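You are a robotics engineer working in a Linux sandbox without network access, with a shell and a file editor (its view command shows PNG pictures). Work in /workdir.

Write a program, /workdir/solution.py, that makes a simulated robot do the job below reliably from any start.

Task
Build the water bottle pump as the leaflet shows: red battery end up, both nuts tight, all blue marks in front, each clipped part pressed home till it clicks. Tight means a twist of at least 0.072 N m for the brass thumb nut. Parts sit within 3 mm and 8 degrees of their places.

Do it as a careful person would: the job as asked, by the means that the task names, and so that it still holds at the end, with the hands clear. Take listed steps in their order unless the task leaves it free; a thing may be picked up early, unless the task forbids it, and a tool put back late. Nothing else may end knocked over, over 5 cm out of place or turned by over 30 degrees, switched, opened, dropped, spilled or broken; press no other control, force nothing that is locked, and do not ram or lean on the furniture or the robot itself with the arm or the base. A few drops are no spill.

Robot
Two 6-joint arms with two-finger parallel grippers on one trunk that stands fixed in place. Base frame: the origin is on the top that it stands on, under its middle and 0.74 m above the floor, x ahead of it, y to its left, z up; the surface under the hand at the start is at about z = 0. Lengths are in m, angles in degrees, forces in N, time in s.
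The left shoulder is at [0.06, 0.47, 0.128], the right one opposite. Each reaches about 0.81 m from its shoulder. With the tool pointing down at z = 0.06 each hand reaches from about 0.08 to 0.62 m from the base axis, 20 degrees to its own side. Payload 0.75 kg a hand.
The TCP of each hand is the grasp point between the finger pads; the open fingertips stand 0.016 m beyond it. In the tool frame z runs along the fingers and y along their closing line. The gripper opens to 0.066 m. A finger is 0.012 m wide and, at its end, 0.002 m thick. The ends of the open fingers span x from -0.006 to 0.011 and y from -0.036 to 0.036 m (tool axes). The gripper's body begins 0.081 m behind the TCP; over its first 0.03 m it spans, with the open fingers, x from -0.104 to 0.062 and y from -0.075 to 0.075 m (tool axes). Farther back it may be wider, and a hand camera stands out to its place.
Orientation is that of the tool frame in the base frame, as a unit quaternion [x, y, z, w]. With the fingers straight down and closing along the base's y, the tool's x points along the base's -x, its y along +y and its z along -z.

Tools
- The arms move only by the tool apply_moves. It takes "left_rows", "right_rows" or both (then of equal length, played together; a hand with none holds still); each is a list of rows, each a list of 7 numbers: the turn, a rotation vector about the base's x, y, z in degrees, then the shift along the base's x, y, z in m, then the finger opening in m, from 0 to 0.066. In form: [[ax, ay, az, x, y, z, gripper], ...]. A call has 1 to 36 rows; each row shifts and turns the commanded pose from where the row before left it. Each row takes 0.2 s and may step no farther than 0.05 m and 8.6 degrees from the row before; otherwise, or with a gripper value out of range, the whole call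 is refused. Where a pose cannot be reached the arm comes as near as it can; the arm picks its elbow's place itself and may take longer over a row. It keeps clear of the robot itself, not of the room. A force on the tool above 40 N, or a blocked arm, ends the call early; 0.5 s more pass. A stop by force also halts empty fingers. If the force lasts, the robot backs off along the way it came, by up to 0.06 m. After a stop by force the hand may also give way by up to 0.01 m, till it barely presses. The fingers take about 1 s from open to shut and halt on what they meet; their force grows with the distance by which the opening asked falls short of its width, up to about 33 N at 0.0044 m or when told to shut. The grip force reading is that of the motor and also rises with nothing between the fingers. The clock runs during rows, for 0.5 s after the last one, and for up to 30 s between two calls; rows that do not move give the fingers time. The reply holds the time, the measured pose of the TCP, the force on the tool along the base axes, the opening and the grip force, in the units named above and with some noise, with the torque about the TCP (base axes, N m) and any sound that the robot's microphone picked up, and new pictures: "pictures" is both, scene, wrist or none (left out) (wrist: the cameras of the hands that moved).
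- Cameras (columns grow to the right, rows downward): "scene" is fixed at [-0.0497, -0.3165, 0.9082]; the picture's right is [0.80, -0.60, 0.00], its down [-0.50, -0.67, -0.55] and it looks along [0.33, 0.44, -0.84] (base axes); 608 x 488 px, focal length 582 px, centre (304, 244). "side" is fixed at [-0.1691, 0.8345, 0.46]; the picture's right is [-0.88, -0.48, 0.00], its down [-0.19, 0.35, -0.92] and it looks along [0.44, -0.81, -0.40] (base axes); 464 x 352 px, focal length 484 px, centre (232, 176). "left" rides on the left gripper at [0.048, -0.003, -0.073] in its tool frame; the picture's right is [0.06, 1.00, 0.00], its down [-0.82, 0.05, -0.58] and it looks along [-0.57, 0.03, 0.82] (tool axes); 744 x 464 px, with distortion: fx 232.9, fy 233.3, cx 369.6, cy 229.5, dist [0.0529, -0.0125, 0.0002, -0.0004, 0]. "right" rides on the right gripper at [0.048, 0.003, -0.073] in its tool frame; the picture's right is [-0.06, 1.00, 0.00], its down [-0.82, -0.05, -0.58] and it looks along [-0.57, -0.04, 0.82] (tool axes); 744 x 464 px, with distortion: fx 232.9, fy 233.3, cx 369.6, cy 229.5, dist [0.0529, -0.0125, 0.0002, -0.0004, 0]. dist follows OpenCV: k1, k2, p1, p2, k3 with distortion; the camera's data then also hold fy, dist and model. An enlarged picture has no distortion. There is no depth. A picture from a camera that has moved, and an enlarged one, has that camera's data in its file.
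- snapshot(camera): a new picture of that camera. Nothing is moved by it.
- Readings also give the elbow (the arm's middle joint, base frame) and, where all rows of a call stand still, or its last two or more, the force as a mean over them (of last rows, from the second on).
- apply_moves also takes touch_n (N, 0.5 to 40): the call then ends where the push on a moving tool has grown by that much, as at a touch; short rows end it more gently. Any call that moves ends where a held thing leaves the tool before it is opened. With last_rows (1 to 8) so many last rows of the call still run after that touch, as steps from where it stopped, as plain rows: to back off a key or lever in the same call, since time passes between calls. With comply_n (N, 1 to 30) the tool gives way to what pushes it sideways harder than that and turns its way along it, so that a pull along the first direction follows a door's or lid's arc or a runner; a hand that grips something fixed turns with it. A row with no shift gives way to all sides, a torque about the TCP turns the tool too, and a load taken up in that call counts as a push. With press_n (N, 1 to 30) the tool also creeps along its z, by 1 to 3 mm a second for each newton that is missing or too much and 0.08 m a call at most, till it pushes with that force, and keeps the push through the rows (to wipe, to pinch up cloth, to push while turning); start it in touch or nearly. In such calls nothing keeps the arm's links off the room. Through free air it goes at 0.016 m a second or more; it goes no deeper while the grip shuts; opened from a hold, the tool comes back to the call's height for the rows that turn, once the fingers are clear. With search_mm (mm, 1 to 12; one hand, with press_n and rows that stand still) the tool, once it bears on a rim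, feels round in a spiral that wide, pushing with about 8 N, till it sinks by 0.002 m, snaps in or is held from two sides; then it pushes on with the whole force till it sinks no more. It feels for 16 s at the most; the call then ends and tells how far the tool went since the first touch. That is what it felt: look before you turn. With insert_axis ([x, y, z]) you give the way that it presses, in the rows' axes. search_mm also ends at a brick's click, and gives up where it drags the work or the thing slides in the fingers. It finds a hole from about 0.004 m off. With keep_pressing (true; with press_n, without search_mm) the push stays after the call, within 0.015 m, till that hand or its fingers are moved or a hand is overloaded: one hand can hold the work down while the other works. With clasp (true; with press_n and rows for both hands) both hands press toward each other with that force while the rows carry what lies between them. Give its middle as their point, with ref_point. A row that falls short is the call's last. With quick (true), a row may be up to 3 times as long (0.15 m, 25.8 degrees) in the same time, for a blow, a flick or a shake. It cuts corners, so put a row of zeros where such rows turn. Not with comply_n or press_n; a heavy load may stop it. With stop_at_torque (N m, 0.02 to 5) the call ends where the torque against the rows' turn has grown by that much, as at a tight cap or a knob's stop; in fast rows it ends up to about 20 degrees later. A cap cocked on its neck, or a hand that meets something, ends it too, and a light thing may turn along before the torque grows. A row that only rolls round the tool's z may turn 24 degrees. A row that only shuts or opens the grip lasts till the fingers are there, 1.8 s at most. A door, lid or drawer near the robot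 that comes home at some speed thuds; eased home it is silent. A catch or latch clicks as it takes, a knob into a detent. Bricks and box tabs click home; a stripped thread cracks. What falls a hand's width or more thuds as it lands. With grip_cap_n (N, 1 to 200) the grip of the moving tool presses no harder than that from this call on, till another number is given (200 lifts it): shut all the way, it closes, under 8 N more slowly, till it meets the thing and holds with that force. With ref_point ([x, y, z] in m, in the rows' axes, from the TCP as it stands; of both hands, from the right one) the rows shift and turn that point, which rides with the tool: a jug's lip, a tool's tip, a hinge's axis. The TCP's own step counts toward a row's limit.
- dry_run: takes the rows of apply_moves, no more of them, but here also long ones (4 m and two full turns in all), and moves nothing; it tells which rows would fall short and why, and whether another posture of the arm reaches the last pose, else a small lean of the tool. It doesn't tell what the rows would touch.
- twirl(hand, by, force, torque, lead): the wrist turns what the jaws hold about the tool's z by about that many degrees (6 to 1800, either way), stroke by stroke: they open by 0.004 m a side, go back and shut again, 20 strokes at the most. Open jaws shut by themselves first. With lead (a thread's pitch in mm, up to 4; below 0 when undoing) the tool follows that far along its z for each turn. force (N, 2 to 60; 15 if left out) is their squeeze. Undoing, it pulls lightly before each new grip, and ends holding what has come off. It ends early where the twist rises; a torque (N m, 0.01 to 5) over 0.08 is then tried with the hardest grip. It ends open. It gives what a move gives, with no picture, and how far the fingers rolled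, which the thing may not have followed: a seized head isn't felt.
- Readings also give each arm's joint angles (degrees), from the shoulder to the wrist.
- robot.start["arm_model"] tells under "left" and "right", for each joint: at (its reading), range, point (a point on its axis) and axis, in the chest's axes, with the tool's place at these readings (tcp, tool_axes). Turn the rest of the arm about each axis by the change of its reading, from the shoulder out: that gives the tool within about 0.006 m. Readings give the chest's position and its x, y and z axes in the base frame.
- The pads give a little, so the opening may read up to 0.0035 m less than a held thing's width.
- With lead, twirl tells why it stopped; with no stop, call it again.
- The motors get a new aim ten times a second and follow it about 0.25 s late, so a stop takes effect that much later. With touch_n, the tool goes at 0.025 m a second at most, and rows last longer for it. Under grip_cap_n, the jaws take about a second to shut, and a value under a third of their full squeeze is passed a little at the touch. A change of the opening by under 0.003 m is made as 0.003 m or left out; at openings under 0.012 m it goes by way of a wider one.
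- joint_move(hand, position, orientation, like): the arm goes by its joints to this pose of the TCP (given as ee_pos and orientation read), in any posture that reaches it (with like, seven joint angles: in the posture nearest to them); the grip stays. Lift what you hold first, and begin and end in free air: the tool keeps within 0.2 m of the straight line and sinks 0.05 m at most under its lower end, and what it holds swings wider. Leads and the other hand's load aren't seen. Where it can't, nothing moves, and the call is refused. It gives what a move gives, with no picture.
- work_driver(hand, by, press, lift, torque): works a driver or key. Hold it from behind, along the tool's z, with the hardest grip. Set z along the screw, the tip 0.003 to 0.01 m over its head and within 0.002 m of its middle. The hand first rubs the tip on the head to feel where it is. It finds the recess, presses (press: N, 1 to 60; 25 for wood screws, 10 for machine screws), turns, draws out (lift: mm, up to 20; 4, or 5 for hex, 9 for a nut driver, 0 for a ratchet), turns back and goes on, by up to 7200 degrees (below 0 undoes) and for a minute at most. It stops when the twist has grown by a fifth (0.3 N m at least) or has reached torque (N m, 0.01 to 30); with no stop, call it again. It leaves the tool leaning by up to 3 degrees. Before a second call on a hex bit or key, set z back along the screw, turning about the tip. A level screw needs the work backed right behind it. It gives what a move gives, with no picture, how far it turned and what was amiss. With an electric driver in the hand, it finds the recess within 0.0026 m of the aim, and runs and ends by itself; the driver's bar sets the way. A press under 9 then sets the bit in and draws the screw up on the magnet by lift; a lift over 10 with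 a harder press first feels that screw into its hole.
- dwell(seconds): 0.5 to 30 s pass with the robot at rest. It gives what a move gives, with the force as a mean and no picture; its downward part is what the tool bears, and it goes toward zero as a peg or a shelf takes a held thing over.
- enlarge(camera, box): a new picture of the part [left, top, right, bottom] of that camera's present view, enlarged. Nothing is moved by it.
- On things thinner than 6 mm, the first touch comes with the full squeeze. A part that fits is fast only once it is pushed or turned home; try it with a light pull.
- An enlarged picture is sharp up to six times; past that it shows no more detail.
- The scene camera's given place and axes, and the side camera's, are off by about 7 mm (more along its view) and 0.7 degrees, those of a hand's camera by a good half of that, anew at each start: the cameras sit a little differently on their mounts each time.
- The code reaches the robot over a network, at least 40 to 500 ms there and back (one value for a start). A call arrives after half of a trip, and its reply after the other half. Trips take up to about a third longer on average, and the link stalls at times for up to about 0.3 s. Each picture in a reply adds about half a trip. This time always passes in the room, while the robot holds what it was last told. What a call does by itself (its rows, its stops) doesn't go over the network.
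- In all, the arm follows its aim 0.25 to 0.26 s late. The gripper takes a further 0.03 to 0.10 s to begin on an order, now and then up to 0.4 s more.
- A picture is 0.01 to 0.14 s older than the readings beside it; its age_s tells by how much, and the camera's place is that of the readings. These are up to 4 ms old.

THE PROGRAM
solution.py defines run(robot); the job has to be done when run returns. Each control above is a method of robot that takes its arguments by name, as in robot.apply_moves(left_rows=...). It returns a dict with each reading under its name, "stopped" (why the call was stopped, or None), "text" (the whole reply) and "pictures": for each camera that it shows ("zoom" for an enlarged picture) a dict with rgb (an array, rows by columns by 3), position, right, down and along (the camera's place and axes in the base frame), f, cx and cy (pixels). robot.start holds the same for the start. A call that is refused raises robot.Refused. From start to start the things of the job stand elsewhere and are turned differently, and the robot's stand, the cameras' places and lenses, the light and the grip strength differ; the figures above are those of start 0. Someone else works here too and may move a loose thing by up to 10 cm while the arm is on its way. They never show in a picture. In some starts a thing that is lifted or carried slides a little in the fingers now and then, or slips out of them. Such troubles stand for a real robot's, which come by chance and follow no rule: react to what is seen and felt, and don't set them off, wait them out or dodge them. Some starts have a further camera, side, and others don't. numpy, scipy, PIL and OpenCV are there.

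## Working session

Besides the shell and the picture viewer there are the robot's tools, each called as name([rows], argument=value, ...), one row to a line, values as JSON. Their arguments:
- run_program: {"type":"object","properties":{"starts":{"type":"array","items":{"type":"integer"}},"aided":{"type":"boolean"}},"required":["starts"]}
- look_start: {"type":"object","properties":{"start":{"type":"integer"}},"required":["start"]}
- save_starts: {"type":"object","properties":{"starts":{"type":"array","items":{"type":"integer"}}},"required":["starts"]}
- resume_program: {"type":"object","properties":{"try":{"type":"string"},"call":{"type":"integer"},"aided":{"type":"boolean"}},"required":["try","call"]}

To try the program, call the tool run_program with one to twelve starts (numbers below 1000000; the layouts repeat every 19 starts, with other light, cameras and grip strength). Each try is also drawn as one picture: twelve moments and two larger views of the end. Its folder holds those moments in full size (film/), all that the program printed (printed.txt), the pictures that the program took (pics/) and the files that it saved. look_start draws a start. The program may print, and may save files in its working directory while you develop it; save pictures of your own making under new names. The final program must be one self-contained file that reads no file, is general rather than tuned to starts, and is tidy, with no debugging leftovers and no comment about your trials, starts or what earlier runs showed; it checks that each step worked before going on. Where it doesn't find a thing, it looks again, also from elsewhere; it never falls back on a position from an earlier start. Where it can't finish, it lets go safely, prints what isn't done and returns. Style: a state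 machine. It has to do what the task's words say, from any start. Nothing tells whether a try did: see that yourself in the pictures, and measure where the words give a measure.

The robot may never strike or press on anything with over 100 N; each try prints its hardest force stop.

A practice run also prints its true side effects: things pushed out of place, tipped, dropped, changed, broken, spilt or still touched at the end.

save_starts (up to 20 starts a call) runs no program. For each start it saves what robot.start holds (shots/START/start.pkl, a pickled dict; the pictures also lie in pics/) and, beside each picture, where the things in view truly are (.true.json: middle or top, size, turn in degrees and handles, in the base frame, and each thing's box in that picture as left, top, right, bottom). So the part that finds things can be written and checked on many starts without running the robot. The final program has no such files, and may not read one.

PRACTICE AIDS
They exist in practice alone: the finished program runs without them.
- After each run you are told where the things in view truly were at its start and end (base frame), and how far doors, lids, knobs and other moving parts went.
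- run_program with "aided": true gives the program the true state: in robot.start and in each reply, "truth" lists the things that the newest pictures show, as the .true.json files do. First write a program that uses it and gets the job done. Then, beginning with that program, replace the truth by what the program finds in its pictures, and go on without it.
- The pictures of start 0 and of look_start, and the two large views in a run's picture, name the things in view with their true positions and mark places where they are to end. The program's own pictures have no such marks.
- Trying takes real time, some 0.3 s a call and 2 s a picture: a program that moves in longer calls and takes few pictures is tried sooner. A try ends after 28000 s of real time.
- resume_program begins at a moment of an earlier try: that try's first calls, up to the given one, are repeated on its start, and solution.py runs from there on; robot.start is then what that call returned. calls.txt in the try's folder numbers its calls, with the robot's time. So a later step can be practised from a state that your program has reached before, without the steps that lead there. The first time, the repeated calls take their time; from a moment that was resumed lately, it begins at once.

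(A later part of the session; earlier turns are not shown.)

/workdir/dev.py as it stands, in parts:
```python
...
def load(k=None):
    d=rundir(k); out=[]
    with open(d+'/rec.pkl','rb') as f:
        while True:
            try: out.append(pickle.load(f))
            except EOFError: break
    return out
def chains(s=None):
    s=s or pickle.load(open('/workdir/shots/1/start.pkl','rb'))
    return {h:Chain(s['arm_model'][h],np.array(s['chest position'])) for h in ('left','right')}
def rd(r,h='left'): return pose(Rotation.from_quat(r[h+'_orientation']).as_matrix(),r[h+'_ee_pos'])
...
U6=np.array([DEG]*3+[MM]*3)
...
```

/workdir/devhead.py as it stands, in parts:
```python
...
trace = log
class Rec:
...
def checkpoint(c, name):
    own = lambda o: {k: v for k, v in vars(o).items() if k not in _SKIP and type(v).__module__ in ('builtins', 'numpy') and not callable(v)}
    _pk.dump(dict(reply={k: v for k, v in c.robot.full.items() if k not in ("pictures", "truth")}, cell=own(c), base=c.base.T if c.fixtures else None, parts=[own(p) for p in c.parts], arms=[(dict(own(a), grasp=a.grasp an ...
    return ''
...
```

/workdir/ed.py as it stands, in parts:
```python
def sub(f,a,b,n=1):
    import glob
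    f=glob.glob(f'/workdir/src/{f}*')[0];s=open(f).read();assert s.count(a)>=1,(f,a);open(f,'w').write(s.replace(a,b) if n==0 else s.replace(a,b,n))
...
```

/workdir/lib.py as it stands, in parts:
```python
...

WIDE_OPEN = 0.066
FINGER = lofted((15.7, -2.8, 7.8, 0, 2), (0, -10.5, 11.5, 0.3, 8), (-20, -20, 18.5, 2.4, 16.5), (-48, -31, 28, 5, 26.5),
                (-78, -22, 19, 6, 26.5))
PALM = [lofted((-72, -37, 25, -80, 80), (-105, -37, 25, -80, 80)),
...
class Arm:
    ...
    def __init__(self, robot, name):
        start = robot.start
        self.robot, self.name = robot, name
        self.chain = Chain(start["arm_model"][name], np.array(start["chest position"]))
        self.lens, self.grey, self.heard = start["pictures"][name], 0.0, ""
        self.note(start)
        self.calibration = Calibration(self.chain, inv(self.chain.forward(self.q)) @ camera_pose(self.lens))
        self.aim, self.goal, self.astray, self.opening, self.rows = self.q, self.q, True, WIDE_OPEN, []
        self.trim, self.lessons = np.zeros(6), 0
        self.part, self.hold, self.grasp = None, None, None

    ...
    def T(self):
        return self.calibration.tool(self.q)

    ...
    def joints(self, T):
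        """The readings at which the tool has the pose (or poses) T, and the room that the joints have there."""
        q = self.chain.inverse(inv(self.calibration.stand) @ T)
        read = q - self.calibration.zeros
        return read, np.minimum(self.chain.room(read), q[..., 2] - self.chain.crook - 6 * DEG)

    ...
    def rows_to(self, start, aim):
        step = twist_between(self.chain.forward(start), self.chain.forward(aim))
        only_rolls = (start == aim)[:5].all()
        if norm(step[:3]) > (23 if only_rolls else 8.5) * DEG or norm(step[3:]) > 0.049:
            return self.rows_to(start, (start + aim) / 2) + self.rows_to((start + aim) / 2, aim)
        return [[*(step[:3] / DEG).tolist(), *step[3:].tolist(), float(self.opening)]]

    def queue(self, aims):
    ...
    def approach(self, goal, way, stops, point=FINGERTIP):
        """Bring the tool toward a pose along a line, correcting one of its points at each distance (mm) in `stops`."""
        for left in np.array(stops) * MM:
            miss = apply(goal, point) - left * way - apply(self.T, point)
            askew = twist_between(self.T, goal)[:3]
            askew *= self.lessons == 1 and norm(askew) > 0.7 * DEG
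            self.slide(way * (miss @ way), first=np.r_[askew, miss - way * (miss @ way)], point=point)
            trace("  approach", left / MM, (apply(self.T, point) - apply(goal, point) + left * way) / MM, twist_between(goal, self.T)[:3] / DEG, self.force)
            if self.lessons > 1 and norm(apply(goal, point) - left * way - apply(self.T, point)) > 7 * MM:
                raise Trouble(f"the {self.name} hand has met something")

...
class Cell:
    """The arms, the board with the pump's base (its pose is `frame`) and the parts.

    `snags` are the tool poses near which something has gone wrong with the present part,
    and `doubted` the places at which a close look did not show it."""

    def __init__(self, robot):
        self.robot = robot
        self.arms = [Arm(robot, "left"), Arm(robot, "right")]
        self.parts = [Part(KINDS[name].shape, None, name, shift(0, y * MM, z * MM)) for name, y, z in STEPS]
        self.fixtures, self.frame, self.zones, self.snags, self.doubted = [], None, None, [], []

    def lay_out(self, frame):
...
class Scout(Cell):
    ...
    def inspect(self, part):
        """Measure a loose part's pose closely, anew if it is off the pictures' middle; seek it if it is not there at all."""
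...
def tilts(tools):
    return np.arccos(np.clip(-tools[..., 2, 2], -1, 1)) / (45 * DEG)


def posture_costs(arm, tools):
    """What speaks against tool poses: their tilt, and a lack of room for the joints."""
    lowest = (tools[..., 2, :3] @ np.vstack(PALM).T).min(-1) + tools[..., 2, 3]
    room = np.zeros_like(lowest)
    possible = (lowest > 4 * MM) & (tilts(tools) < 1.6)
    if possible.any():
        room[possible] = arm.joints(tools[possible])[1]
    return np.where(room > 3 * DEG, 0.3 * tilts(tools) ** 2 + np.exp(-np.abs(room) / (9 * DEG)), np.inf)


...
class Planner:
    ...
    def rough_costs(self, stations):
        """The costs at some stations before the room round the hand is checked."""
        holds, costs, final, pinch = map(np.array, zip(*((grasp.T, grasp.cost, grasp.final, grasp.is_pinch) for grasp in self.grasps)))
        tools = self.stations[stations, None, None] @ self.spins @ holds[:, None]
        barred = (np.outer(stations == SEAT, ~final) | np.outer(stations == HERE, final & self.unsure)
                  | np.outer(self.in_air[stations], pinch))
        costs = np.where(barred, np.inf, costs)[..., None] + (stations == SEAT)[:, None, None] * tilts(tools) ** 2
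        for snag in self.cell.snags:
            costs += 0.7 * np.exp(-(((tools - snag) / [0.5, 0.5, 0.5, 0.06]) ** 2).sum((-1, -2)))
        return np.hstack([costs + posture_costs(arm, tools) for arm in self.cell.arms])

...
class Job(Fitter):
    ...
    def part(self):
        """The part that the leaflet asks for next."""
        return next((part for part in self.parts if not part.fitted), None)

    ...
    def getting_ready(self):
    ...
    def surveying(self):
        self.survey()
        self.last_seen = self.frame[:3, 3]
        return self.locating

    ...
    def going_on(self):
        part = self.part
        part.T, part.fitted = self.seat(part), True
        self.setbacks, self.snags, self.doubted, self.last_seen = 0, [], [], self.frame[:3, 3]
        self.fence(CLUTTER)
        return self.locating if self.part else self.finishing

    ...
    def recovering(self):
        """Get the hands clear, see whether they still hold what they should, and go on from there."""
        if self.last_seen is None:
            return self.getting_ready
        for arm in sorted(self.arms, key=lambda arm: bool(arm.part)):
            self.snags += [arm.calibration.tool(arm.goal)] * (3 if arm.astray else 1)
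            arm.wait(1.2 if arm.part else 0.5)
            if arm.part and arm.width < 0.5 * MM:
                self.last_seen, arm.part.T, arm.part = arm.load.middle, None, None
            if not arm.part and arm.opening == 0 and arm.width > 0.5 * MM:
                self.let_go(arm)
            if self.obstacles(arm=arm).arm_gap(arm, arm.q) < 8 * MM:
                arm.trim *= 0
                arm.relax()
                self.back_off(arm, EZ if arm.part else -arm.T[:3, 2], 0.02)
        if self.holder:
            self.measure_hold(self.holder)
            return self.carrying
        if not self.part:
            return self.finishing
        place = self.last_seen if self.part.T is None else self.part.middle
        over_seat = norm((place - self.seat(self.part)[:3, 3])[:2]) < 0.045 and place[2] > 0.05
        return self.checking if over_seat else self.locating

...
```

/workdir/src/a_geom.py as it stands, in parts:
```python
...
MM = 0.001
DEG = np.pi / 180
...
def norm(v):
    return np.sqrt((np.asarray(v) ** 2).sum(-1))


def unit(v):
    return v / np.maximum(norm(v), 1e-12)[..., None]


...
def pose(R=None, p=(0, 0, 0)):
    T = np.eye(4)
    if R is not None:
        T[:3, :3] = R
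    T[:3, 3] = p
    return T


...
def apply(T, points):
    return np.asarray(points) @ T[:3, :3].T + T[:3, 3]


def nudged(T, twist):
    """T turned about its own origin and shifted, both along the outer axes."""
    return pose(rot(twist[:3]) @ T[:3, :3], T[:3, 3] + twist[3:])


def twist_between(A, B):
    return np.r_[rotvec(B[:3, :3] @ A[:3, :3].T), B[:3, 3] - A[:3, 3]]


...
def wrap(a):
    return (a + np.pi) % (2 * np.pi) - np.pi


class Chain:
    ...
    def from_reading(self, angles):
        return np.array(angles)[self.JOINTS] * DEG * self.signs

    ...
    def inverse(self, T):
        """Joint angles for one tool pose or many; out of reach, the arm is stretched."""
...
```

```bash
cd /workdir; export OMP_NUM_THREADS=1 OPENBLAS_NUM_THREADS=1; cat > t16.py <<'EOF'
from dev import *
import dev
S=[]
for d in sorted(glob.glob('runs/03[237]_start*')):
    if not os.path.exists(d+'/rec.pkl'): continue
    try: R=load(d)
    except Exception as e: print(d,e); continue
    if 'arm_model' not in R[0][2]: continue
    ch=chains(R[0][2]);cmd={};prev={}
    for i,(name,kw,r) in enumerate(R):
        for h in ch:
            if name=='joint_move' and kw['hand']==h: cmd[h]=pose(Rotation.from_quat(kw['orientation']).as_matrix(),kw['position']);prev[h]=ch[h].inverse(cmd[h]);since=0
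            elif h+'_rows' in kw and h in cmd:
                way=[cmd[h]]
                for row in kw[h+'_rows']: cmd[h]=nudged(cmd[h],np.array(row[:6])*[DEG,DEG,DEG,1,1,1]);way.append(cmd[h])
                if r['stopped'] or 'out of reach' in r['text']: del cmd[h];continue
                S.append(dict(d=d,i=i,h=h,q=ch[h].inverse(rd(r,h)),jr=ch[h].from_reading(r[h+'_joint angles']),aims=ch[h].inverse(np.array(way)),F=np.array(r[h+'_contact_force']),w=r[h+'_grip_width'],cmd=cmd[h],T=rd(r,h)))
pickle.dump(S,open('v/devs.pkl','wb'));print(len(S))
EOF
python3 t16.py; python3 - <<'EOF'
from dev import *
import matplotlib; matplotlib.use('Agg'); import matplotlib.pyplot as plt
S=pickle.load(open('v/devs.pkl','rb'));ch=chains()
S=[s for s in S if len(s['aims'])>9]
bend=np.array([s['aims'][-1][2]-ch[s['h']].crook for s in S])/DEG
dv=np.array([wrap(s['q']-s['aims'][-1]) for s in S])/DEG
def wr(s,T): return T[:3,3]-ch[s['h']].hand*T[:3,2]-ch[s['h']].shoulder
rad=np.array([norm(wr(s,s['T']))-norm(wr(s,s['cmd'])) for s in S])/MM
cart=np.array([s['T'][:3,3]-s['cmd'][:3,3] for s in S])/MM
hr=np.array([(s['T'][:3,3]-s['cmd'][:3,3])@unit(wr(s,s['cmd'])*[1,1,0]) for s in S])/MM
f,ax=plt.subplots(2,3,figsize=(15,8))
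for a,y,t in zip(ax.ravel(),(dv[:,1],dv[:,2],dv[:,4],rad,hr,cart[:,2]),('sh','el','wr','wrist radial','tcp horiz radial','z')): a.plot(bend,y,'.',ms=2);a.set_title(t);a.grid()
plt.savefig('v/a.png',dpi=75)
EOF
```

```text
19640Traceback (most recent call last):
  File "<stdin>", line 2, in <module>
ModuleNotFoundError: No module named 'matplotlib'
```

```bash
cd /workdir; export OMP_NUM_THREADS=1 OPENBLAS_NUM_THREADS=1; python3 - <<'EOF'
from dev import *
S=pickle.load(open('v/devs.pkl','rb'));ch=chains()
S=[s for s in S if len(s['aims'])>9 and len(s['aims'])<36]
bend=np.array([s['aims'][-1][2]-ch[s['h']].crook for s in S])/DEG
dv=np.array([wrap(s['q']-s['aims'][-1]) for s in S])/DEG
def wr(s,T): return T[:3,3]-ch[s['h']].hand*T[:3,2]-ch[s['h']].shoulder
rad=np.array([norm(wr(s,s['T']))-norm(wr(s,s['cmd'])) for s in S])/MM
cart=np.array([s['T'][:3,3]-s['cmd'][:3,3] for s in S])/MM
hr=np.array([(s['T'][:3,3]-s['cmd'][:3,3])@unit(wr(s,s['cmd'])*[1,1,0]) for s in S])/MM
way=np.array([np.sign(s['aims'][-1][2]-s['aims'][-4][2]) for s in S])
for w in (1,-1):
  print('elbow going',w)
  for lo,hi in itertools.pairwise([0,15,20,25,30,35,40,50,60,75,90,110,150]):
    m=(bend>lo)&(bend<=hi)&(way==w)
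    if m.sum(): print(lo,hi,m.sum(),*['%s %5.2f±%4.2f'%(t,np.median(y[m]),y[m].std()) for t,y in zip(('sh','el','wr','wristrad','tcprad','z'),(dv[:,1],dv[:,2],dv[:,4],rad,hr,cart[:,2]))])
EOF
```

```text
elbow going 1
0 15 16 sh  1.22±1.19 el  0.57±2.66 wr -0.04±1.45 wristrad -0.39±1.37 tcprad  2.14±1.75 z -16.14±4.53
15 20 18 sh  1.33±0.76 el  0.36±1.33 wr  0.09±0.73 wristrad -0.32±1.09 tcprad  2.70±1.74 z -14.08±2.98
20 25 30 sh  0.98±0.43 el  1.40±0.93 wr -0.29±0.59 wristrad -1.49±0.99 tcprad -1.04±2.07 z -15.77±3.39
25 30 102 sh  1.41±0.61 el  0.43±0.99 wr  0.05±0.59 wristrad -0.52±1.23 tcprad -0.21±1.65 z -15.35±3.62
30 35 56 sh  1.81±0.73 el  0.05±0.92 wr  0.15±0.48 wristrad -0.08±1.37 tcprad  1.04±2.86 z -17.29±5.73
35 40 48 sh  1.80±0.62 el  0.10±0.69 wr  0.18±0.42 wristrad -0.17±1.20 tcprad  1.57±1.70 z -16.81±4.23
40 50 256 sh  1.20±0.61 el  0.48±0.63 wr  0.02±0.38 wristrad -1.00±1.32 tcprad -0.41±2.27 z -14.22±4.51
50 60 304 sh  0.99±0.51 el  0.37±0.63 wr  0.05±0.36 wristrad -0.87±1.51 tcprad -0.90±1.98 z -11.93±4.76
60 75 459 sh  0.73±0.48 el  0.40±0.57 wr  0.02±0.32 wristrad -1.17±1.68 tcprad -1.50±1.91 z -9.63±4.52
75 90 440 sh  0.71±0.42 el  0.41±0.49 wr  0.12±0.31 wristrad -1.45±1.72 tcprad -1.09±1.99 z -9.79±4.07
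90 110 1256 sh  0.65±0.34 el  0.26±0.37 wr  0.08±0.28 wristrad -1.04±1.47 tcprad -0.12±1.75 z -4.66±3.06
110 150 277 sh  0.42±0.38 el  0.13±0.34 wr  0.13±0.38 wristrad -0.60±1.56 tcprad -1.35±1.47 z -3.59±2.87
elbow going -1
0 15 17 sh  0.94±1.52 el  0.84±2.63 wr -0.16±1.23 wristrad -0.54±1.53 tcprad -0.57±3.65 z -11.26±3.77
15 20 92 sh  0.80±1.05 el  0.58±2.09 wr  0.13±1.09 wristrad -0.50±1.47 tcprad -0.76±1.84 z -10.56±2.20
20 25 82 sh  0.85±0.52 el  0.96±0.97 wr -0.14±0.55 wristrad -0.98±1.04 tcprad -0.75±1.88 z -11.98±3.35
25 30 143 sh  1.06±0.50 el  0.61±0.80 wr  0.03±0.51 wristrad -0.77±1.01 tcprad -0.48±1.51 z -12.77±3.48
30 35 90 sh  0.89±0.50 el  0.70±0.89 wr  0.04±0.49 wristrad -1.05±1.36 tcprad  0.12±1.77 z -11.39±2.60
35 40 78 sh  0.99±0.39 el  0.64±0.65 wr  0.00±0.38 wristrad -1.12±1.15 tcprad  0.38±1.87 z -13.14±2.37
40 50 276 sh  0.82±0.41 el  0.81±0.61 wr -0.01±0.35 wristrad -1.69±1.27 tcprad -1.36±2.03 z -12.34±2.67
50 60 411 sh  0.82±0.43 el  0.72±0.59 wr  0.00±0.35 wristrad -1.75±1.43 tcprad -1.60±2.03 z -11.60±3.13
60 75 437 sh  0.70±0.40 el  0.84±0.50 wr -0.03±0.33 wristrad -2.46±1.49 tcprad -2.52±2.09 z -10.62±3.40
75 90 161 sh  0.76±0.43 el  0.65±0.46 wr  0.08±0.32 wristrad -2.21±1.58 tcprad -2.79±2.45 z -9.87±3.52
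90 110 520 sh  0.55±0.30 el  0.48±0.37 wr  0.04±0.30 wristrad -1.95±1.49 tcprad -0.95±2.06 z -5.61±2.76
110 150 103 sh  0.46±0.31 el  0.53±0.35 wr -0.02±0.38 wristrad -2.41±1.56 tcprad -2.32±1.47 z -6.99±2.52
```

```bash
cd /workdir; export OMP_NUM_THREADS=1 OPENBLAS_NUM_THREADS=1; python3 - <<'EOF'
from dev import *
S=pickle.load(open('v/devs.pkl','rb'));ch=chains()
import collections
G=collections.defaultdict(list)
def wr(s,T): return T[:3,3]-ch[s['h']].hand*T[:3,2]-ch[s['h']].shoulder
for s in S:
    b=(s['aims'][-1][2]-ch[s['h']].crook)/DEG
    if b<28 and len(s['aims'])>9: G[s['d'][5:],s['h']].append((s['i'],b,(norm(wr(s,s['T']))-norm(wr(s,s['cmd'])))/MM))
for k,v in list(G.items())[-26:]:
    print(k,' '.join('%d:%.1f'%(i,r) for i,b,r in v[:16]))
EOF
```

```text
('033_start47', 'right') 8:-0.3 16:-0.8
('033_start47', 'left') 43:-0.6 47:-0.4 56:-0.0 68:-0.7 133:-1.2 161:-0.0
('033_start50', 'right') 29:-0.5 552:-0.7
('033_start50', 'left') 40:-0.7 42:-1.0 50:-0.1 132:-0.8 580:-1.3 586:-2.0 587:-1.2 588:-1.9 589:-1.1 590:-1.3 592:-0.7 594:-2.1 595:-1.4 597:-0.4 599:-0.9 600:-1.2
('033_start54', 'right') 21:0.5 148:1.1 247:0.0 321:0.4 607:-0.9
('033_start54', 'left') 64:0.5 689:-1.6 719:-1.4
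('033_start56', 'right') 17:-1.1 29:-1.3 505:-0.9 538:-2.7 543:-1.5 544:-2.1 546:-1.4 548:-1.8 549:-0.9 550:-1.5 551:-1.5 553:-1.4 555:-1.7 557:-1.6 559:-1.5 560:-2.0
('033_start56', 'left') 40:-1.6 42:-0.7 46:-1.0 64:-1.0 129:-1.7 158:-1.0
('033_start60', 'right') 5:0.2 23:-2.1 27:-1.4 29:-1.0 651:-1.0 705:-2.2 778:-1.5
('033_start60', 'left') 64:-0.7 807:-4.0
('033_start63', 'right') 15:-0.6 619:-0.0 638:0.5
('033_start63', 'left') 40:-1.4 42:-0.2 56:-0.5 64:-0.4 129:-1.7 213:-0.6 703:0.6
('037_start51', 'right') 21:-0.1 399:2.0 666:3.0 854:2.9
('037_start51', 'left') 51:-0.1 67:0.1 735:-0.1
('037_start52', 'right') 11:-2.0 13:-1.7 23:-0.7 111:-0.6 447:-0.1 536:1.8 696:2.2 839:-0.9 857:1.8
('037_start52', 'left') 40:-1.1 80:-0.3 754:-0.3
('037_start53', 'right') 21:-1.2 29:-0.6 119:-0.8
('037_start53', 'left') 42:0.5 64:1.1 397:1.5 410:1.2 423:3.9 436:2.2 450:3.2 463:4.4 476:2.0 489:2.6
('037_start55', 'right') 11:-1.1 500:0.6 522:1.0 527:0.2 528:-1.2 530:0.1 532:-0.1 533:-0.3 535:0.9 544:1.8 612:0.2 618:0.2 711:1.4
('037_start55', 'left') 40:0.2 44:-0.5 54:0.2 80:-1.9 132:1.2
('037_start61', 'right') 13:-0.6 24:-0.7 217:-1.8 541:-0.5 564:-2.2 569:-2.4 570:-2.0 571:-1.8 572:-2.1 574:-2.0 576:-1.6 578:-1.1 580:-2.1 581:-2.0 583:-1.6 585:-2.2
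('037_start61', 'left') 41:0.0 43:-0.4 57:-0.4 65:-0.8 134:-0.8 787:-0.5
('037_start75', 'right') 13:-1.9 434:-1.1 522:-1.6 534:-0.4 556:-0.6 561:-0.0 562:-0.9 563:-0.6 564:-0.6 565:-0.6 567:-0.4 569:0.7 570:-1.0 572:-0.9 574:-0.5 576:-0.7
('037_start75', 'left') 44:-0.0 50:-0.2 114:-0.5 130:-1.2 157:-2.6 780:-1.4
('037_start82', 'right') 23:-0.5 27:0.2 592:-2.9 801:-3.1 952:-3.7
('037_start82', 'left') 40:-0.2 42:-0.1 54:-0.6 64:-0.9 259:-0.9 285:-1.0 616:0.6
```

```bash
cd /workdir; export OMP_NUM_THREADS=1 OPENBLAS_NUM_THREADS=1; sed -n 398,401p runs/037_start53/calls.txt | cut -c1-500; python3 - <<'EOF'
from dev import *
R=load('37:53')
print(R[398][1])
S=pickle.load(open('v/devs.pkl','rb'));ch=chains()
# deviation at home over time
for key in (('runs/037_start51','right'),('runs/037_start82','right'),('runs/037_start53','left'),('runs/037_start52','right')):
    print(key)
    for s in S:
        if (s['d'],s['h'])==key and abs(s['cmd'][1,3])>.44 and abs(s['cmd'][2,3]-.25)<.02 and len(s['aims'])>9 and s['i']%3==0:
            print('  ',s['i'],twist_between(s['cmd'],s['T'])/U6)
EOF
```

```text
398 726.9 s apply_moves
399 727.0 s enlarge
400 728.4 s apply_moves
401 729.5 s dwell
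{'left_rows': [[-8.944489292828643e-16, 8.694520851161963e-17, 7.345445060620914e-15, 0.006333594594864461, 0.002235812036186502, 0.004700553820668751, 0.0235], [-1.2422810601285614e-14, -4.5218997758728135e-15, -7.680310859047395e-16, -0.0029291922539713133, -0.0011435839233976258, -0.0023849980174727725, 0.0235], [1.2983745063836552e-14, -2.5624697145614368e-15, -5.4731584368693466e-15, -7.908294614444866e-06, -2.7662443645298795e-06, -1.3877787807814457e-16, 0.0235]]}
('runs/037_start51', 'right')
   156 [-0.09  1.05 -0.08  0.59  0.95 -2.2 ]
   960 [-0.2   1.05  0.03 -0.51  1.55 -5.5 ]
('runs/037_start82', 'right')
   156 [-0.17  1.   -0.13 -0.29  0.31 -5.14]
   615 [-0.05  1.    0.68 -0.19  0.01 -5.94]
   771 [-0.27  0.76  0.56 -1.79  0.11 -6.24]
('runs/037_start53', 'left')
   159 [ 0.02  1.02 -0.41  2.39 -1.91 -4.01]
   417 [ 0.09  0.36  0.12  1.37 -3.24  0.19]
   444 [ 0.25  1.02 -0.52  3.09 -3.21 -3.71]
   483 [ 0.13  1.02 -0.41  3.09 -4.81 -3.81]
('runs/037_start52', 'right')
   315 [ 0.05  0.83  0.32  0.25  1.68 -2.35]
   576 [-0.06  1.08 -0.13 -0.65  3.38 -4.55]
   657 [-0.06  1.05  0.67 -1.05  2.98 -3.15]
   753 [-0.41  0.97 -0.02  1.15  2.68 -2.35]
   834 [-0.18  0.82  0.66 -0.35  2.58 -1.65]
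   888 [ 0.05  0.84 -0.03 -1.15  3.08 -1.55]
```

```bash
cd /workdir; export OMP_NUM_THREADS=1 OPENBLAS_NUM_THREADS=1; cat > t17.py <<'EOF'
from dev import *
recs=[]
for d in sorted(glob.glob('runs/03[37]_start*')):
    if not os.path.exists(d+'/rec.pkl'): continue
    R=load(d)
    if 'arm_model' in R[0][2]: recs.append(R)
def test(fn,label):
    res=[];late=[]
    for R in recs:
        ch=chains(R[0][2]);cmd={}
        for i,(name,kw,r) in enumerate(R):
            for h in ch:
                if name=='joint_move' and kw['hand']==h: cmd[h]=pose(Rotation.from_quat(kw['orientation']).as_matrix(),kw['position'])
                elif h+'_rows' in kw and h in cmd:
                    for row in kw[h+'_rows']: cmd[h]=nudged(cmd[h],fn(np.array(row[:6]))*[DEG,DEG,DEG,1,1,1])
                    if r['stopped'] or 'out of reach' in r['text']: del cmd[h];continue
                    if len(kw[h+'_rows'])>8:
                        wr=lambda T: norm(T[:3,3]-ch[h].hand*T[:3,2]-ch[h].shoulder)
                        if wr(cmd[h])>0.585: (late if i>300 else res).append((wr(rd(r,h))-wr(cmd[h]))/MM)
    print(label,len(res),np.mean(res),np.std(res),len(late),np.mean(late),np.std(late))
test(lambda x:x,'exact')
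for n in (3,4,5): test(lambda x:np.r_[x[:3],np.round(x[3:],n)],f'shift {n}')
for n in (1,2): test(lambda x:np.r_[np.round(x[:3],n),x[3:]],f'turn {n}')
for n in (1,2): test(lambda x:np.r_[np.round(x[:3],n),np.round(x[3:],4)],f'turn {n} shift 4')
EOF
python3 t17.py
```

```text
exact 129 -0.6484096906510752 0.8183742056315821 205 -0.5687130398963792 1.3834491245068874
shift 3 129 -3.400290386640891 5.745158531831922 250 -10.65958624768996 12.837134636537375
shift 4 130 -0.6987169997755479 0.7355791788083249 211 -0.68301769940271 0.7358340585663076
shift 5 129 -0.6500893439760167 0.8231548978078163 204 -0.592003970865381 1.3907199308468896
turn 1 127 -0.91162755307259 1.415838651460938 197 -1.7969487737784104 3.6712583643698347
turn 2 129 -0.6400402815271867 0.8123481872738528 207 -0.4926143360563198 1.352749171589909
turn 1 shift 4 127 -0.9355449197601443 1.2946136026993107 190 -2.0297233544131736 3.29504831107435
turn 2 shift 4 130 -0.6910033229038494 0.7252346629756347 212 -0.5983233985510975 0.6530783485836853
```

```bash
cd /workdir; export OMP_NUM_THREADS=1 OPENBLAS_NUM_THREADS=1; for d in runs/*_start{9,28,47,66}; do echo $d; grep -E "(inspect|identify) spout" $d/log.txt 2>/dev/null | sed -E 's/^\[([0-9]+) [0-9]+s cpu[0-9]+\]/\1/; s/, / /g' | head -8; done; cat src/d_vision.py
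```

```text
runs/003_start9
runs/014_start9
75 identify spout 0.418 1 [433.2 -177.82 15.51]
98 inspect spout [(np.float64(0.42) 542 2) (np.float64(0.3) 536 2) (np.float64(0.4) 546 2)] [3.15 -1.88 -0.42 0.96 -0.79 -0.07]
runs/024_start28
78 identify spout 0.213 1 0.62 [336.99 146.93 8.24]
78 identify spout 0.271 1 0.732 [299.79 -275.84 3.23]
78 identify spout 0.353 1 0.89 [281.57 275.56 -2.95]
78 identify spout 0.466 1 0.988 [421.73 -146.12 18.61]
runs/026_start28
77 identify spout 0.213 1 0.654 [336.05 146.18 9.21]
77 identify spout 0.446 1 0.881 [421.77 -146.35 16.64]
runs/028_start28
runs/029_start28
runs/030_start28
runs/033_start47
81 identify spout 0.355 1 0.233 [310.02 -210.81 1.0]
81 identify spout 0.547 1 0.574 [316.41 121.15 7.92]
81 identify spout 0.537 1 0.975 [421.85 -162.77 15.16]
runs/035_start47
runs/037_start66
77 identify spout 0.264 2 0.694 [360.57 131.57 11.59]
77 identify spout 0.312 1 0.0 [336.05 -217.56 0.48]
77 identify spout 0.498 1 0.989 [442.49 -165.43 15.33]
807 inspect spout 0.215 [0.22 0.2 0.17] [1.76 3.85 3.17] [0.88 0.16 -0.44]
811 identify spout 0.411 1 0.302 [452.43 -154.79 5.07]
813 identify spout 0.405 1 0.22 [334.78 -216.35 9.6]
813 identify spout 0.393 1 0.122 [336.06 -214.36 6.35]
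818 identify spout 0.302 1 0.536 [307.44 135.05 7.07]


# ---------------------------------------------------------------------------
# Vision: shapes are fitted to the edges in pictures
# ---------------------------------------------------------------------------

def camera_pose(picture):
    axes = np.column_stack([picture["right"], picture["down"], picture["along"]])
    return pose(Rotation.from_matrix(axes).as_matrix(), picture["position"])


def sample(image, pixels):
    """Bilinear samples at pixels given as column + i row; zero outside the image."""
    flat = np.asarray(pixels, np.complex64).ravel()
    padded = np.resize(flat, (-(-len(flat) // 256), 256))
    values = cv2.remap(image, padded.view(np.float32).reshape(-1, 256, 2), None, cv2.INTER_LINEAR)
    return values.reshape(padded.size, -1)[:len(flat)].reshape(np.shape(pixels) + image.shape[2:])


def response(field_, pixels, normals):
    """How strongly an edge field shows an edge across the given normals."""
    values, doubled = sample(field_, pixels), normals * normals
    return values[..., 0] * doubled.real + values[..., 1] * doubled.imag


# Each paint's ranges of lightness, saturation and hue, on a log scale and compared with the board.
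ANY = (-999, 999)
PAINTS = {"red": (ANY, (0.5, 2), (-8, 16)), "brass": (ANY, (0.55, 2), (38, 62)), "cream": (ANY, (0.17, 0.48), (34, 52)),
          "green": (ANY, (0.16, 2), (105, 160)), "sky": (ANY, (0.3, 2), (-178, -153)), "blue": (ANY, (0.33, 2), (-157, -128)),
          "dark": ((-9, -0.4), (-1, 0.22), ANY), "white": ((-0.5, 9), (-1, 0.19), ANY), "steel": ((-1.1, 9), (-1, 0.3), ANY),
          "gloss": ((-9, 0.1), (-1, 0.55), ANY)}


def log_colour(rgb):
    return np.log(rgb + np.float32(8))


def likeness(colours, paint):
    """How well log colours match a paint, from 0 to 1."""
    red, green, blue = np.moveaxis(colours, -1, 0)
    chroma = red - (green + blue) / 2 + 0.866j * (green - blue)
    result = 1.0
    for value, (low, high), ease in zip((colours.mean(-1), np.abs(chroma), np.angle(chroma, True)), PAINTS[paint], (0.3, 0.08, 5)):
        result = result * np.clip(0.5 + np.minimum(value - low, high - value) / ease, 0, 1)
    return result


class View:
    """A picture without distortion, the pose T of its camera and its field of colour edges.

    Pixels are complex numbers.  The field holds each edge's strength at twice its angle."""

    def __init__(self, picture, T, masks=(), grey=0.0):
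        self.rgb, self.T, self.f, self.grey = picture["rgb"], T, picture["f"], grey
        self.centre = complex(picture["cx"], picture["cy"]) - (0.5 + 0.5j)
        self.clear = np.ones(self.rgb.shape[:2], np.float32)
        self.clear[:3], self.clear[-3:], self.clear[:, :3], self.clear[:, -3:] = 0, 0, 0, 0
        for corners in masks:
            cv2.fillConvexPoly(self.clear, self.outline(corners), 0)
        tones = cv2.GaussianBlur(np.sqrt(self.rgb.astype(np.float32) + 12), (0, 0), 0.9)
        gx, gy = cv2.Scharr(tones, -1, 1, 0, scale=1 / 32), cv2.Scharr(tones, -1, 0, 1, scale=1 / 32)
        total = np.ones((1, 3), np.float32)
        self.field = cv2.merge([cv2.transform(gx * gx - gy * gy, total), cv2.transform(2 * gx * gy, total)])
        strength = cv2.magnitude(self.field[..., 0], self.field[..., 1])
        self.noise = 8 * np.median(strength[::5, ::5]) + 0.004
        self.levels = {0: self.field * (self.clear / (strength + 2 * self.noise))[..., None]}

    @property
    def eye(self):
        return self.T[:3, 3]

    def blurred(self, sigma):
        sigma = round(sigma)
        if sigma not in self.levels:
            self.levels[sigma] = cv2.GaussianBlur(self.levels[0], (0, 0), sigma) * np.float32(np.hypot(1, sigma / 2))
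        return self.levels[sigma]

    def local(self, points):
        return (points - self.eye) @ self.T[:3, :3]

    def project(self, points):
        local = self.local(points)
        return self.centre + self.f * (local[..., 0] + 1j * local[..., 1]) / np.maximum(local[..., 2], 0.004)

    def ray(self, pixel):
        offset = (pixel - self.centre) / self.f
        return self.T[:3, :3] @ unit(np.array([offset.real, offset.imag, 1]))

    def centrality(self, pixel):
        """1 well inside the picture, less toward its border."""
        height, width = self.clear.shape
        return min(1, 0.3 + min(pixel.real, width - pixel.real, pixel.imag, height - pixel.imag) / 120)

    def outline(self, points):
        """The convex outline of those points that lie before the camera."""
        pixels = self.project(points[self.local(points)[:, 2] > 0.004])
        pixels = np.column_stack([pixels.real, pixels.imag]) if len(pixels) else [[-99, -99]]
        return cv2.convexHull(np.clip(pixels, -3e4, 3e4).astype(np.int32))

    def colours(self, points):
        return log_colour(sample(self.rgb, self.project(points))) - self.grey

    def scale(self, points):
        """Pixels per metre at the points."""
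        return self.f / np.maximum(self.local(points)[..., 2], 0.004)

    def trace(self, points, tangents):
        """Pixels of edge points and the unit normals of the edges in the picture."""
        pixels = self.project(points)
        along = self.project(points + 0.1 * MM * tangents) - pixels
        return pixels, 1j * along / (np.abs(along) + 1e-12)

    def shows(self, points):
        return sample(self.clear, self.project(points)) > 0.99

    def nearest_edges(self, pixels, normals, spread):
        """For each point the offset along its normal of the likeliest edge, and that edge's clarity."""
        reach = int(2.5 * np.max(spread)) + 2
        offsets = np.arange(-reach, reach + 1.0)
        line = pixels[:, None] + offsets * normals[:, None]
        strength = np.sqrt(np.maximum(response(self.field, line, normals[:, None]), 0))
        left, middle, right = strength[:, :-2], strength[:, 1:-1], strength[:, 2:]
        clarity = (middle >= left) * (middle > right) * middle ** 2 / (middle ** 2 + self.noise)
        merit = clarity * middle ** 0.25 * np.exp(-0.5 * (offsets[1:-1] / spread[:, None]) ** 2)
        best = np.arange(len(pixels)), merit.argmax(1)
        curve = np.maximum(2 * middle[best] - left[best] - right[best], 1e-9)
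        return offsets[1:-1][best[1]] + np.clip(0.5 * (right[best] - left[best]) / curve, -1, 1), clarity[best]


def unhidden(view, points, outward, bodies):
    keep = np.ones(len(points), bool)
    for body in bodies:
        keep[keep] = ~body.hides((points + 0.25 * MM * outward)[keep], view.eye)
    return keep


def visible_edges(view, bodies, others=(), most=500, border=60):
    """Points and tangents of the bodies' edges that the view should show."""
    found = []
    for body in bodies:
        points, tangents, outward = body.shape.edges(apply(inv(body.T), view.eye))
        found.append([apply(body.T, points), tangents @ body.T[:3, :3].T, outward @ body.T[:3, :3].T])
    edges = np.concatenate(found, axis=1)
    pixels, (height, width) = view.project(edges[0]), view.clear.shape
    inside = (np.abs(pixels.real - width / 2) < width / 2 + border) & (np.abs(pixels.imag - height / 2) < height / 2 + border)
    across = norm(np.cross(edges[1], unit(edges[0] - view.eye)))
    edges = edges[:, inside & (across > np.arange(len(across)) * 0.618 % 1)]
    if edges.shape[1] > 2 * most:
        edges = edges[:, np.linspace(0, edges.shape[1] - 1, 2 * most).astype(int)]
    return edges[:2, unhidden(view, edges[0], edges[2], [*bodies, *others])]


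def paint_match(views, body, others=()):
    """How well the faces that the views should show have their paints; small patches count for more."""
    points, normals = apply(body.T, body.shape.points), body.shape.normals @ body.T[:3, :3].T
    matches = {}
    for view in views:
        facing = np.flatnonzero(((unit(view.eye - points) * normals).sum(1) > 0.25) & view.shows(points))
        for paint in set(body.shape.paints[facing]):
            chosen = facing[body.shape.paints[facing] == paint]
            chosen = chosen[::1 + len(chosen) // 80]
            chosen = chosen[unhidden(view, points[chosen], normals[chosen], [body, *others])]
            if len(chosen):
                matches.setdefault(paint, []).extend(likeness(view.colours(points[chosen]), paint))
    weights = [np.sqrt(len(values)) for values in matches.values()]
    return np.dot(weights, [np.mean(values) for values in matches.values()]) / max(sum(weights), 1)


def spread_of(turns, shifts, axes=np.eye(3), lever=np.zeros(3)):
    """Covariance of a twist from deviations (degrees, mm) along `axes`, turning about a point at -lever."""
    basis = np.zeros((6, 6))
    basis[:3, :3] = axes * turns * DEG
    basis[3:, 3:] = axes * shifts * MM
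    basis[3:, :3] = np.cross(basis[:3, :3].T, lever).T
    return basis @ basis.T


@dataclass
class Fit:
    T: np.ndarray
    score: float
    count: int
    spread: np.ndarray
    views: int = 1


def refine(sights, start, prior, spread, widths=(1.5, 1.2, 0.8, 0.5, 0.3, 0.2)):
    """Robust least squares for the pose of edges; sights are (view, points, tangents) in the edges' frame."""
    T, stiffness = start, inv(spread)
    result, slack = Fit(T, 0.0, 0, spread), (0.1 if len(sights) == 1 else 0.25) * MM
    for width in widths:
        H, g = stiffness.copy(), stiffness @ twist_between(T, prior)
        agreement, shares = [], []
        for view, points, tangents in sights:
            if len(points) == 0:
                continue
            points, tangents = apply(T, points), tangents @ T[:3, :3].T
            shown = view.shows(points)
            if not shown.any():
                continue
            points = points[shown]
            pixels, normals = view.trace(points, tangents[shown])
            scale = view.scale(points)
            search = np.clip(max(width * MM, slack) * scale, 0.8 + 1.5 * width, 14)
            offsets, clarity = view.nearest_edges(pixels, normals, search)
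            radial = -((pixels - view.centre) * normals.conj()).real / view.f
            pull = scale[:, None] * np.column_stack([normals.real, normals.imag, radial]) @ view.T[:3, :3].T
            J = np.hstack([np.cross(points - T[:3, 3], pull), pull])
            weights = clarity / (1 + (offsets / search) ** 2) ** 2 / (1 + (0.25 * MM * scale) ** 2)
            H += J.T @ (weights[:, None] * J)
            g += J.T @ (weights * offsets)
            agreement.append(clarity * np.exp(-0.5 * offsets ** 2 / (0.6 + (slack * scale) ** 2)))
            bins = (np.angle(normals ** 2) // (np.pi / 6)).astype(int) % 12
            shares.append(np.bincount(bins)[bins] ** -0.5)
            shares[-1] /= shares[-1].mean()
        if not agreement:
            return Fit(T, 0.0, 0, spread)
        T = nudged(T, np.linalg.solve(H, g))
        agreement = np.concatenate(agreement) * np.concatenate(shares)
        result = Fit(T, agreement.sum() / (len(agreement) + 8), len(agreement), inv(H), len(shares))
    return result


def best_shifts(view, points, tangents, reach):
    """Scores and shifts across the line of sight, up to `reach`, that lay edges well onto the picture."""
    thin = max(1, len(points) // 130)
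    points, tangents = points[::thin], tangents[::thin]
    pixels, normals = view.trace(points, tangents)
    scale = np.median(view.scale(points))
    pitch = max(1.5, reach * scale / 14)
    steps = np.arange(-14, 15) * pitch
    steps = steps[np.abs(steps) <= reach * scale + pitch]
    grid = steps + 1j * steps[:, None]
    scores = response(view.blurred(0.6 * pitch), pixels + grid[..., None], normals).mean(-1).astype(np.float32)
    peaks = (scores == cv2.dilate(scores, np.ones((3, 3)))) & (scores > 0.6 * scores.max())
    return [(score, view.T[:3, :2] @ [move.real, move.imag] / scale) for score, move in zip(scores[peaks], grid[peaks])]


def scattered(spread, count):
    """Twists drawn from a covariance, the first of them zero."""
    draws = np.random.default_rng(count).normal(size=(count, 6))
    draws[0] = 0
    return draws @ np.linalg.cholesky(spread).T


def fit_bodies(views, bodies, frame, spread, reach, others=(), tries=3, guesses=1):
    """Fit the pose of a frame that carries the bodies; they may lie `reach` off in the first view."""
    def sights_at(T):
        moved, back = [Body(body.shape, T @ inv(frame) @ body.T) for body in bodies], inv(T)
        edges = [visible_edges(view, moved, others) for view in views]
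        return [(view, apply(back, e[0]), e[1] @ T[:3, :3]) for view, e in zip(views, edges)]

    sights = sights_at(frame)
    view, points, tangents = sights[0]
    starts = []
    if reach > 0 and len(points) > 8:
        middle = points.mean(0)
        ray = unit(apply(frame, middle) - view.eye)
        for twist in scattered(spread, guesses):
            T = nudged(frame, twist)
            aside = apply(frame, middle) - apply(T, middle)
            T = shift(*(aside - ray * (aside @ ray))) @ T
            starts += [(score, shift(*move) @ T)
                       for score, move in best_shifts(view, apply(T, points), tangents @ T[:3, :3].T, reach)]
    starts = [T for _, T in sorted(starts, key=lambda start: -start[0])[:tries]] or [frame]
    best = max((refine(sights, T, frame, spread) for T in starts), key=lambda fit: fit.score)
    return refine(sights_at(best.T), best.T, frame, spread, widths=(0.6, 0.3, 0.2, 0.15, 0.15))


def board_guesses(view):
    """Fits of the board to a picture that shows the table, the best first."""
    rim = BOARD.solids[0].rim(2)[:2, ::3]
    points, tangents = apply(BOARD.solids[0].at, rim[0]), rim[1]
    places = np.stack(np.meshgrid(np.arange(0.15, 0.56, 0.01), np.arange(-0.3, 0.31, 0.01), BOARD_TOP), -1)
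    edges, peaks = view.blurred(5 * MM * view.scale(places.mean((0, 1, 2)))), []
    for yaw in range(-30, 31, 2):
        T = turn(EZ, yaw)
        scores = response(edges, *view.trace(apply(T, points) + places, apply(T, tangents))).mean(-1).astype(np.float32)
        tops = scores == cv2.dilate(scores, np.ones((5, 5)))
        peaks += [(score, shift(*place[0]) @ T) for score, place in zip(scores[tops], places[tops])]
    fits = [fit_bodies([view], [Body(shape, T) for shape in (BOARD, BASE, *HOLDERS)], T, spread_of([0.7, 0.7, 2], 15),
                       0.015, tries=4, guesses=20)
            for _, T in sorted(peaks, key=lambda peak: -peak[0])[:4]]
    return sorted(fits, key=lambda fit: -fit.score)
```

```bash
cd /workdir; export OMP_NUM_THREADS=1 OPENBLAS_NUM_THREADS=1; cp -r src src_ctx11a; cat ed.py; cat mk.sh; cat exp/all.py; cat sh2.py; python3 - <<'EOF'
from ed import *
sub('e_','''        return [[*(step[:3] / DEG).tolist(), *step[3:].tolist(), float(self.opening)]]
''','''        # The robot rounds each row; what that takes off is carried over to the next.
        steps = self.remainder + step / ROW_UNITS
        row = np.r_[steps[:3].round(2), steps[3:].round(4)]
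        self.remainder = steps - row
        return [[*row.tolist(), float(self.opening)]]
''')
sub('e_','''WIDE_OPEN = 0.066
''','''WIDE_OPEN = 0.066
ROW_UNITS = np.repeat([DEG, 1], 3)
''')
sub('e_','''        self.trim, self.lessons = np.zeros(6), 0
        self.part, self.hold''','''        self.remainder, self.trim, self.lessons, self.snags = np.zeros(6), np.zeros(6), 0, []
        self.part, self.hold''')
sub('e_','''            if self.lessons > 1 and norm(apply(goal, point) - left * way - apply(self.T, point)) > 7 * MM:
''','''            miss = apply(goal, point) - left * way - apply(self.T, point)
            if self.lessons > 1 and norm(miss - way * min(miss @ way, 0)) > 7 * MM:
''')
sub('h_','''    """What speaks against tool poses: their tilt, and a lack of room for the joints."""''','''    """What speaks against tool poses: their tilt, a lack of room for the joints, and snags that the arm has had there."""''')
sub('h_','''    return np.where(room > 3 * DEG, 0.3 * tilts(tools) ** 2 + np.exp(-np.abs(room) / (9 * DEG)), np.inf)
''','''    costs = 0.3 * tilts(tools) ** 2 + np.exp(-np.abs(room) / (9 * DEG))
    for snag in arm.snags:
        apart = (((tools - snag) / [0.5, 0.5, 0.5, 0.06]) ** 2).sum(-2)
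        costs += 0.6 * np.exp(-apart.sum(-1)) + 0.2 * np.exp(-apart[..., 3])
    return np.where(room > 3 * DEG, costs, np.inf)
''')
sub('h_','''        for snag in self.cell.snags:
            costs += 0.7 * np.exp(-(((tools - snag) / [0.5, 0.5, 0.5, 0.06]) ** 2).sum((-1, -2)))
''','')
sub('f_','''    `snags` are the tool poses near which something has gone wrong with the present part,
    and `doubted` the places at which a close look did not show it."""''','''    `doubted` are the places at which a close look did not show the present part."""''')
sub('f_','''self.zones, self.snags, self.doubted = [], None, None, [], []''','''self.zones, self.doubted = [], None, None, []''')
sub('k_','''        self.setbacks, self.snags, self.doubted, self.last_seen = 0, [], [], self.frame[:3, 3]
''','''        self.setbacks, self.doubted, self.last_seen = 0, [], self.frame[:3, 3]
        for arm in self.arms:
            arm.snags = []
''')
sub('k_','''            self.snags += [arm''','''            arm.snags += [arm''')
EOF
cat > exp/sp.py <<'EOF'
@guarded
def run(robot):
    c=Job(Rec(robot))
    c.getting_ready(); c.surveying(); checkpoint(c,'x')
    p=next(p for p in c.parts if p.name=='spout')
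    try: c.search=lambda *a:None; c.inspect(p)
    except Trouble as t: trace(t)
EOF
./mk.sh exp/sp.py
```

```text
def sub(f,a,b,n=1):
    import glob
    f=glob.glob(f'/workdir/src/{f}*')[0];s=open(f).read();assert s.count(a)>=1,(f,a);open(f,'w').write(s.replace(a,b) if n==0 else s.replace(a,b,n))
def between(f,a,z,b):
    import glob
    f=glob.glob(f'/workdir/src/{f}*')[0];s=open(f).read();i=s.index(a);j=s.index(z,i) if z else len(s);open(f,'w').write(s[:i]+b+s[j:])
#!/bin/bash
# mk.sh exp/x.py : library + dev helpers + experiment
cd /workdir; cat src/*.py devhead.py "$@" > solution.py; python3 -m py_compile solution.py; cat src/*.py > lib.py
@guarded
def run(robot):
    job = Job(Rec(robot))
    job.work(job.getting_ready)
from dev import *
# sh2.py RUN:start@call,call[/tag] ...
ims=[]
for a in sys.argv[1:]:
    r,rest=a.split('@');calls,_,tags=rest.partition('/');calls=[int(x) for x in calls.split(',')]
    for d in kept(r):
        t=d['tag']
        if d['call'] in calls and t[0]!='identify' and (not tags or t[0] in tags):
            for v in d['views']:
                im=draw(asview(v),[Body(BASE if t[0]=='pump' else KINDS[t[1]].shape,t[2])],crop=False,size=540)[:,85:-85].copy()
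                cv2.putText(im,f"{r} {d['call']} {t[0]}",(4,14),0,.5,(0,255,255));ims.append(im)
tile(ims,'v/a.png',4)
```

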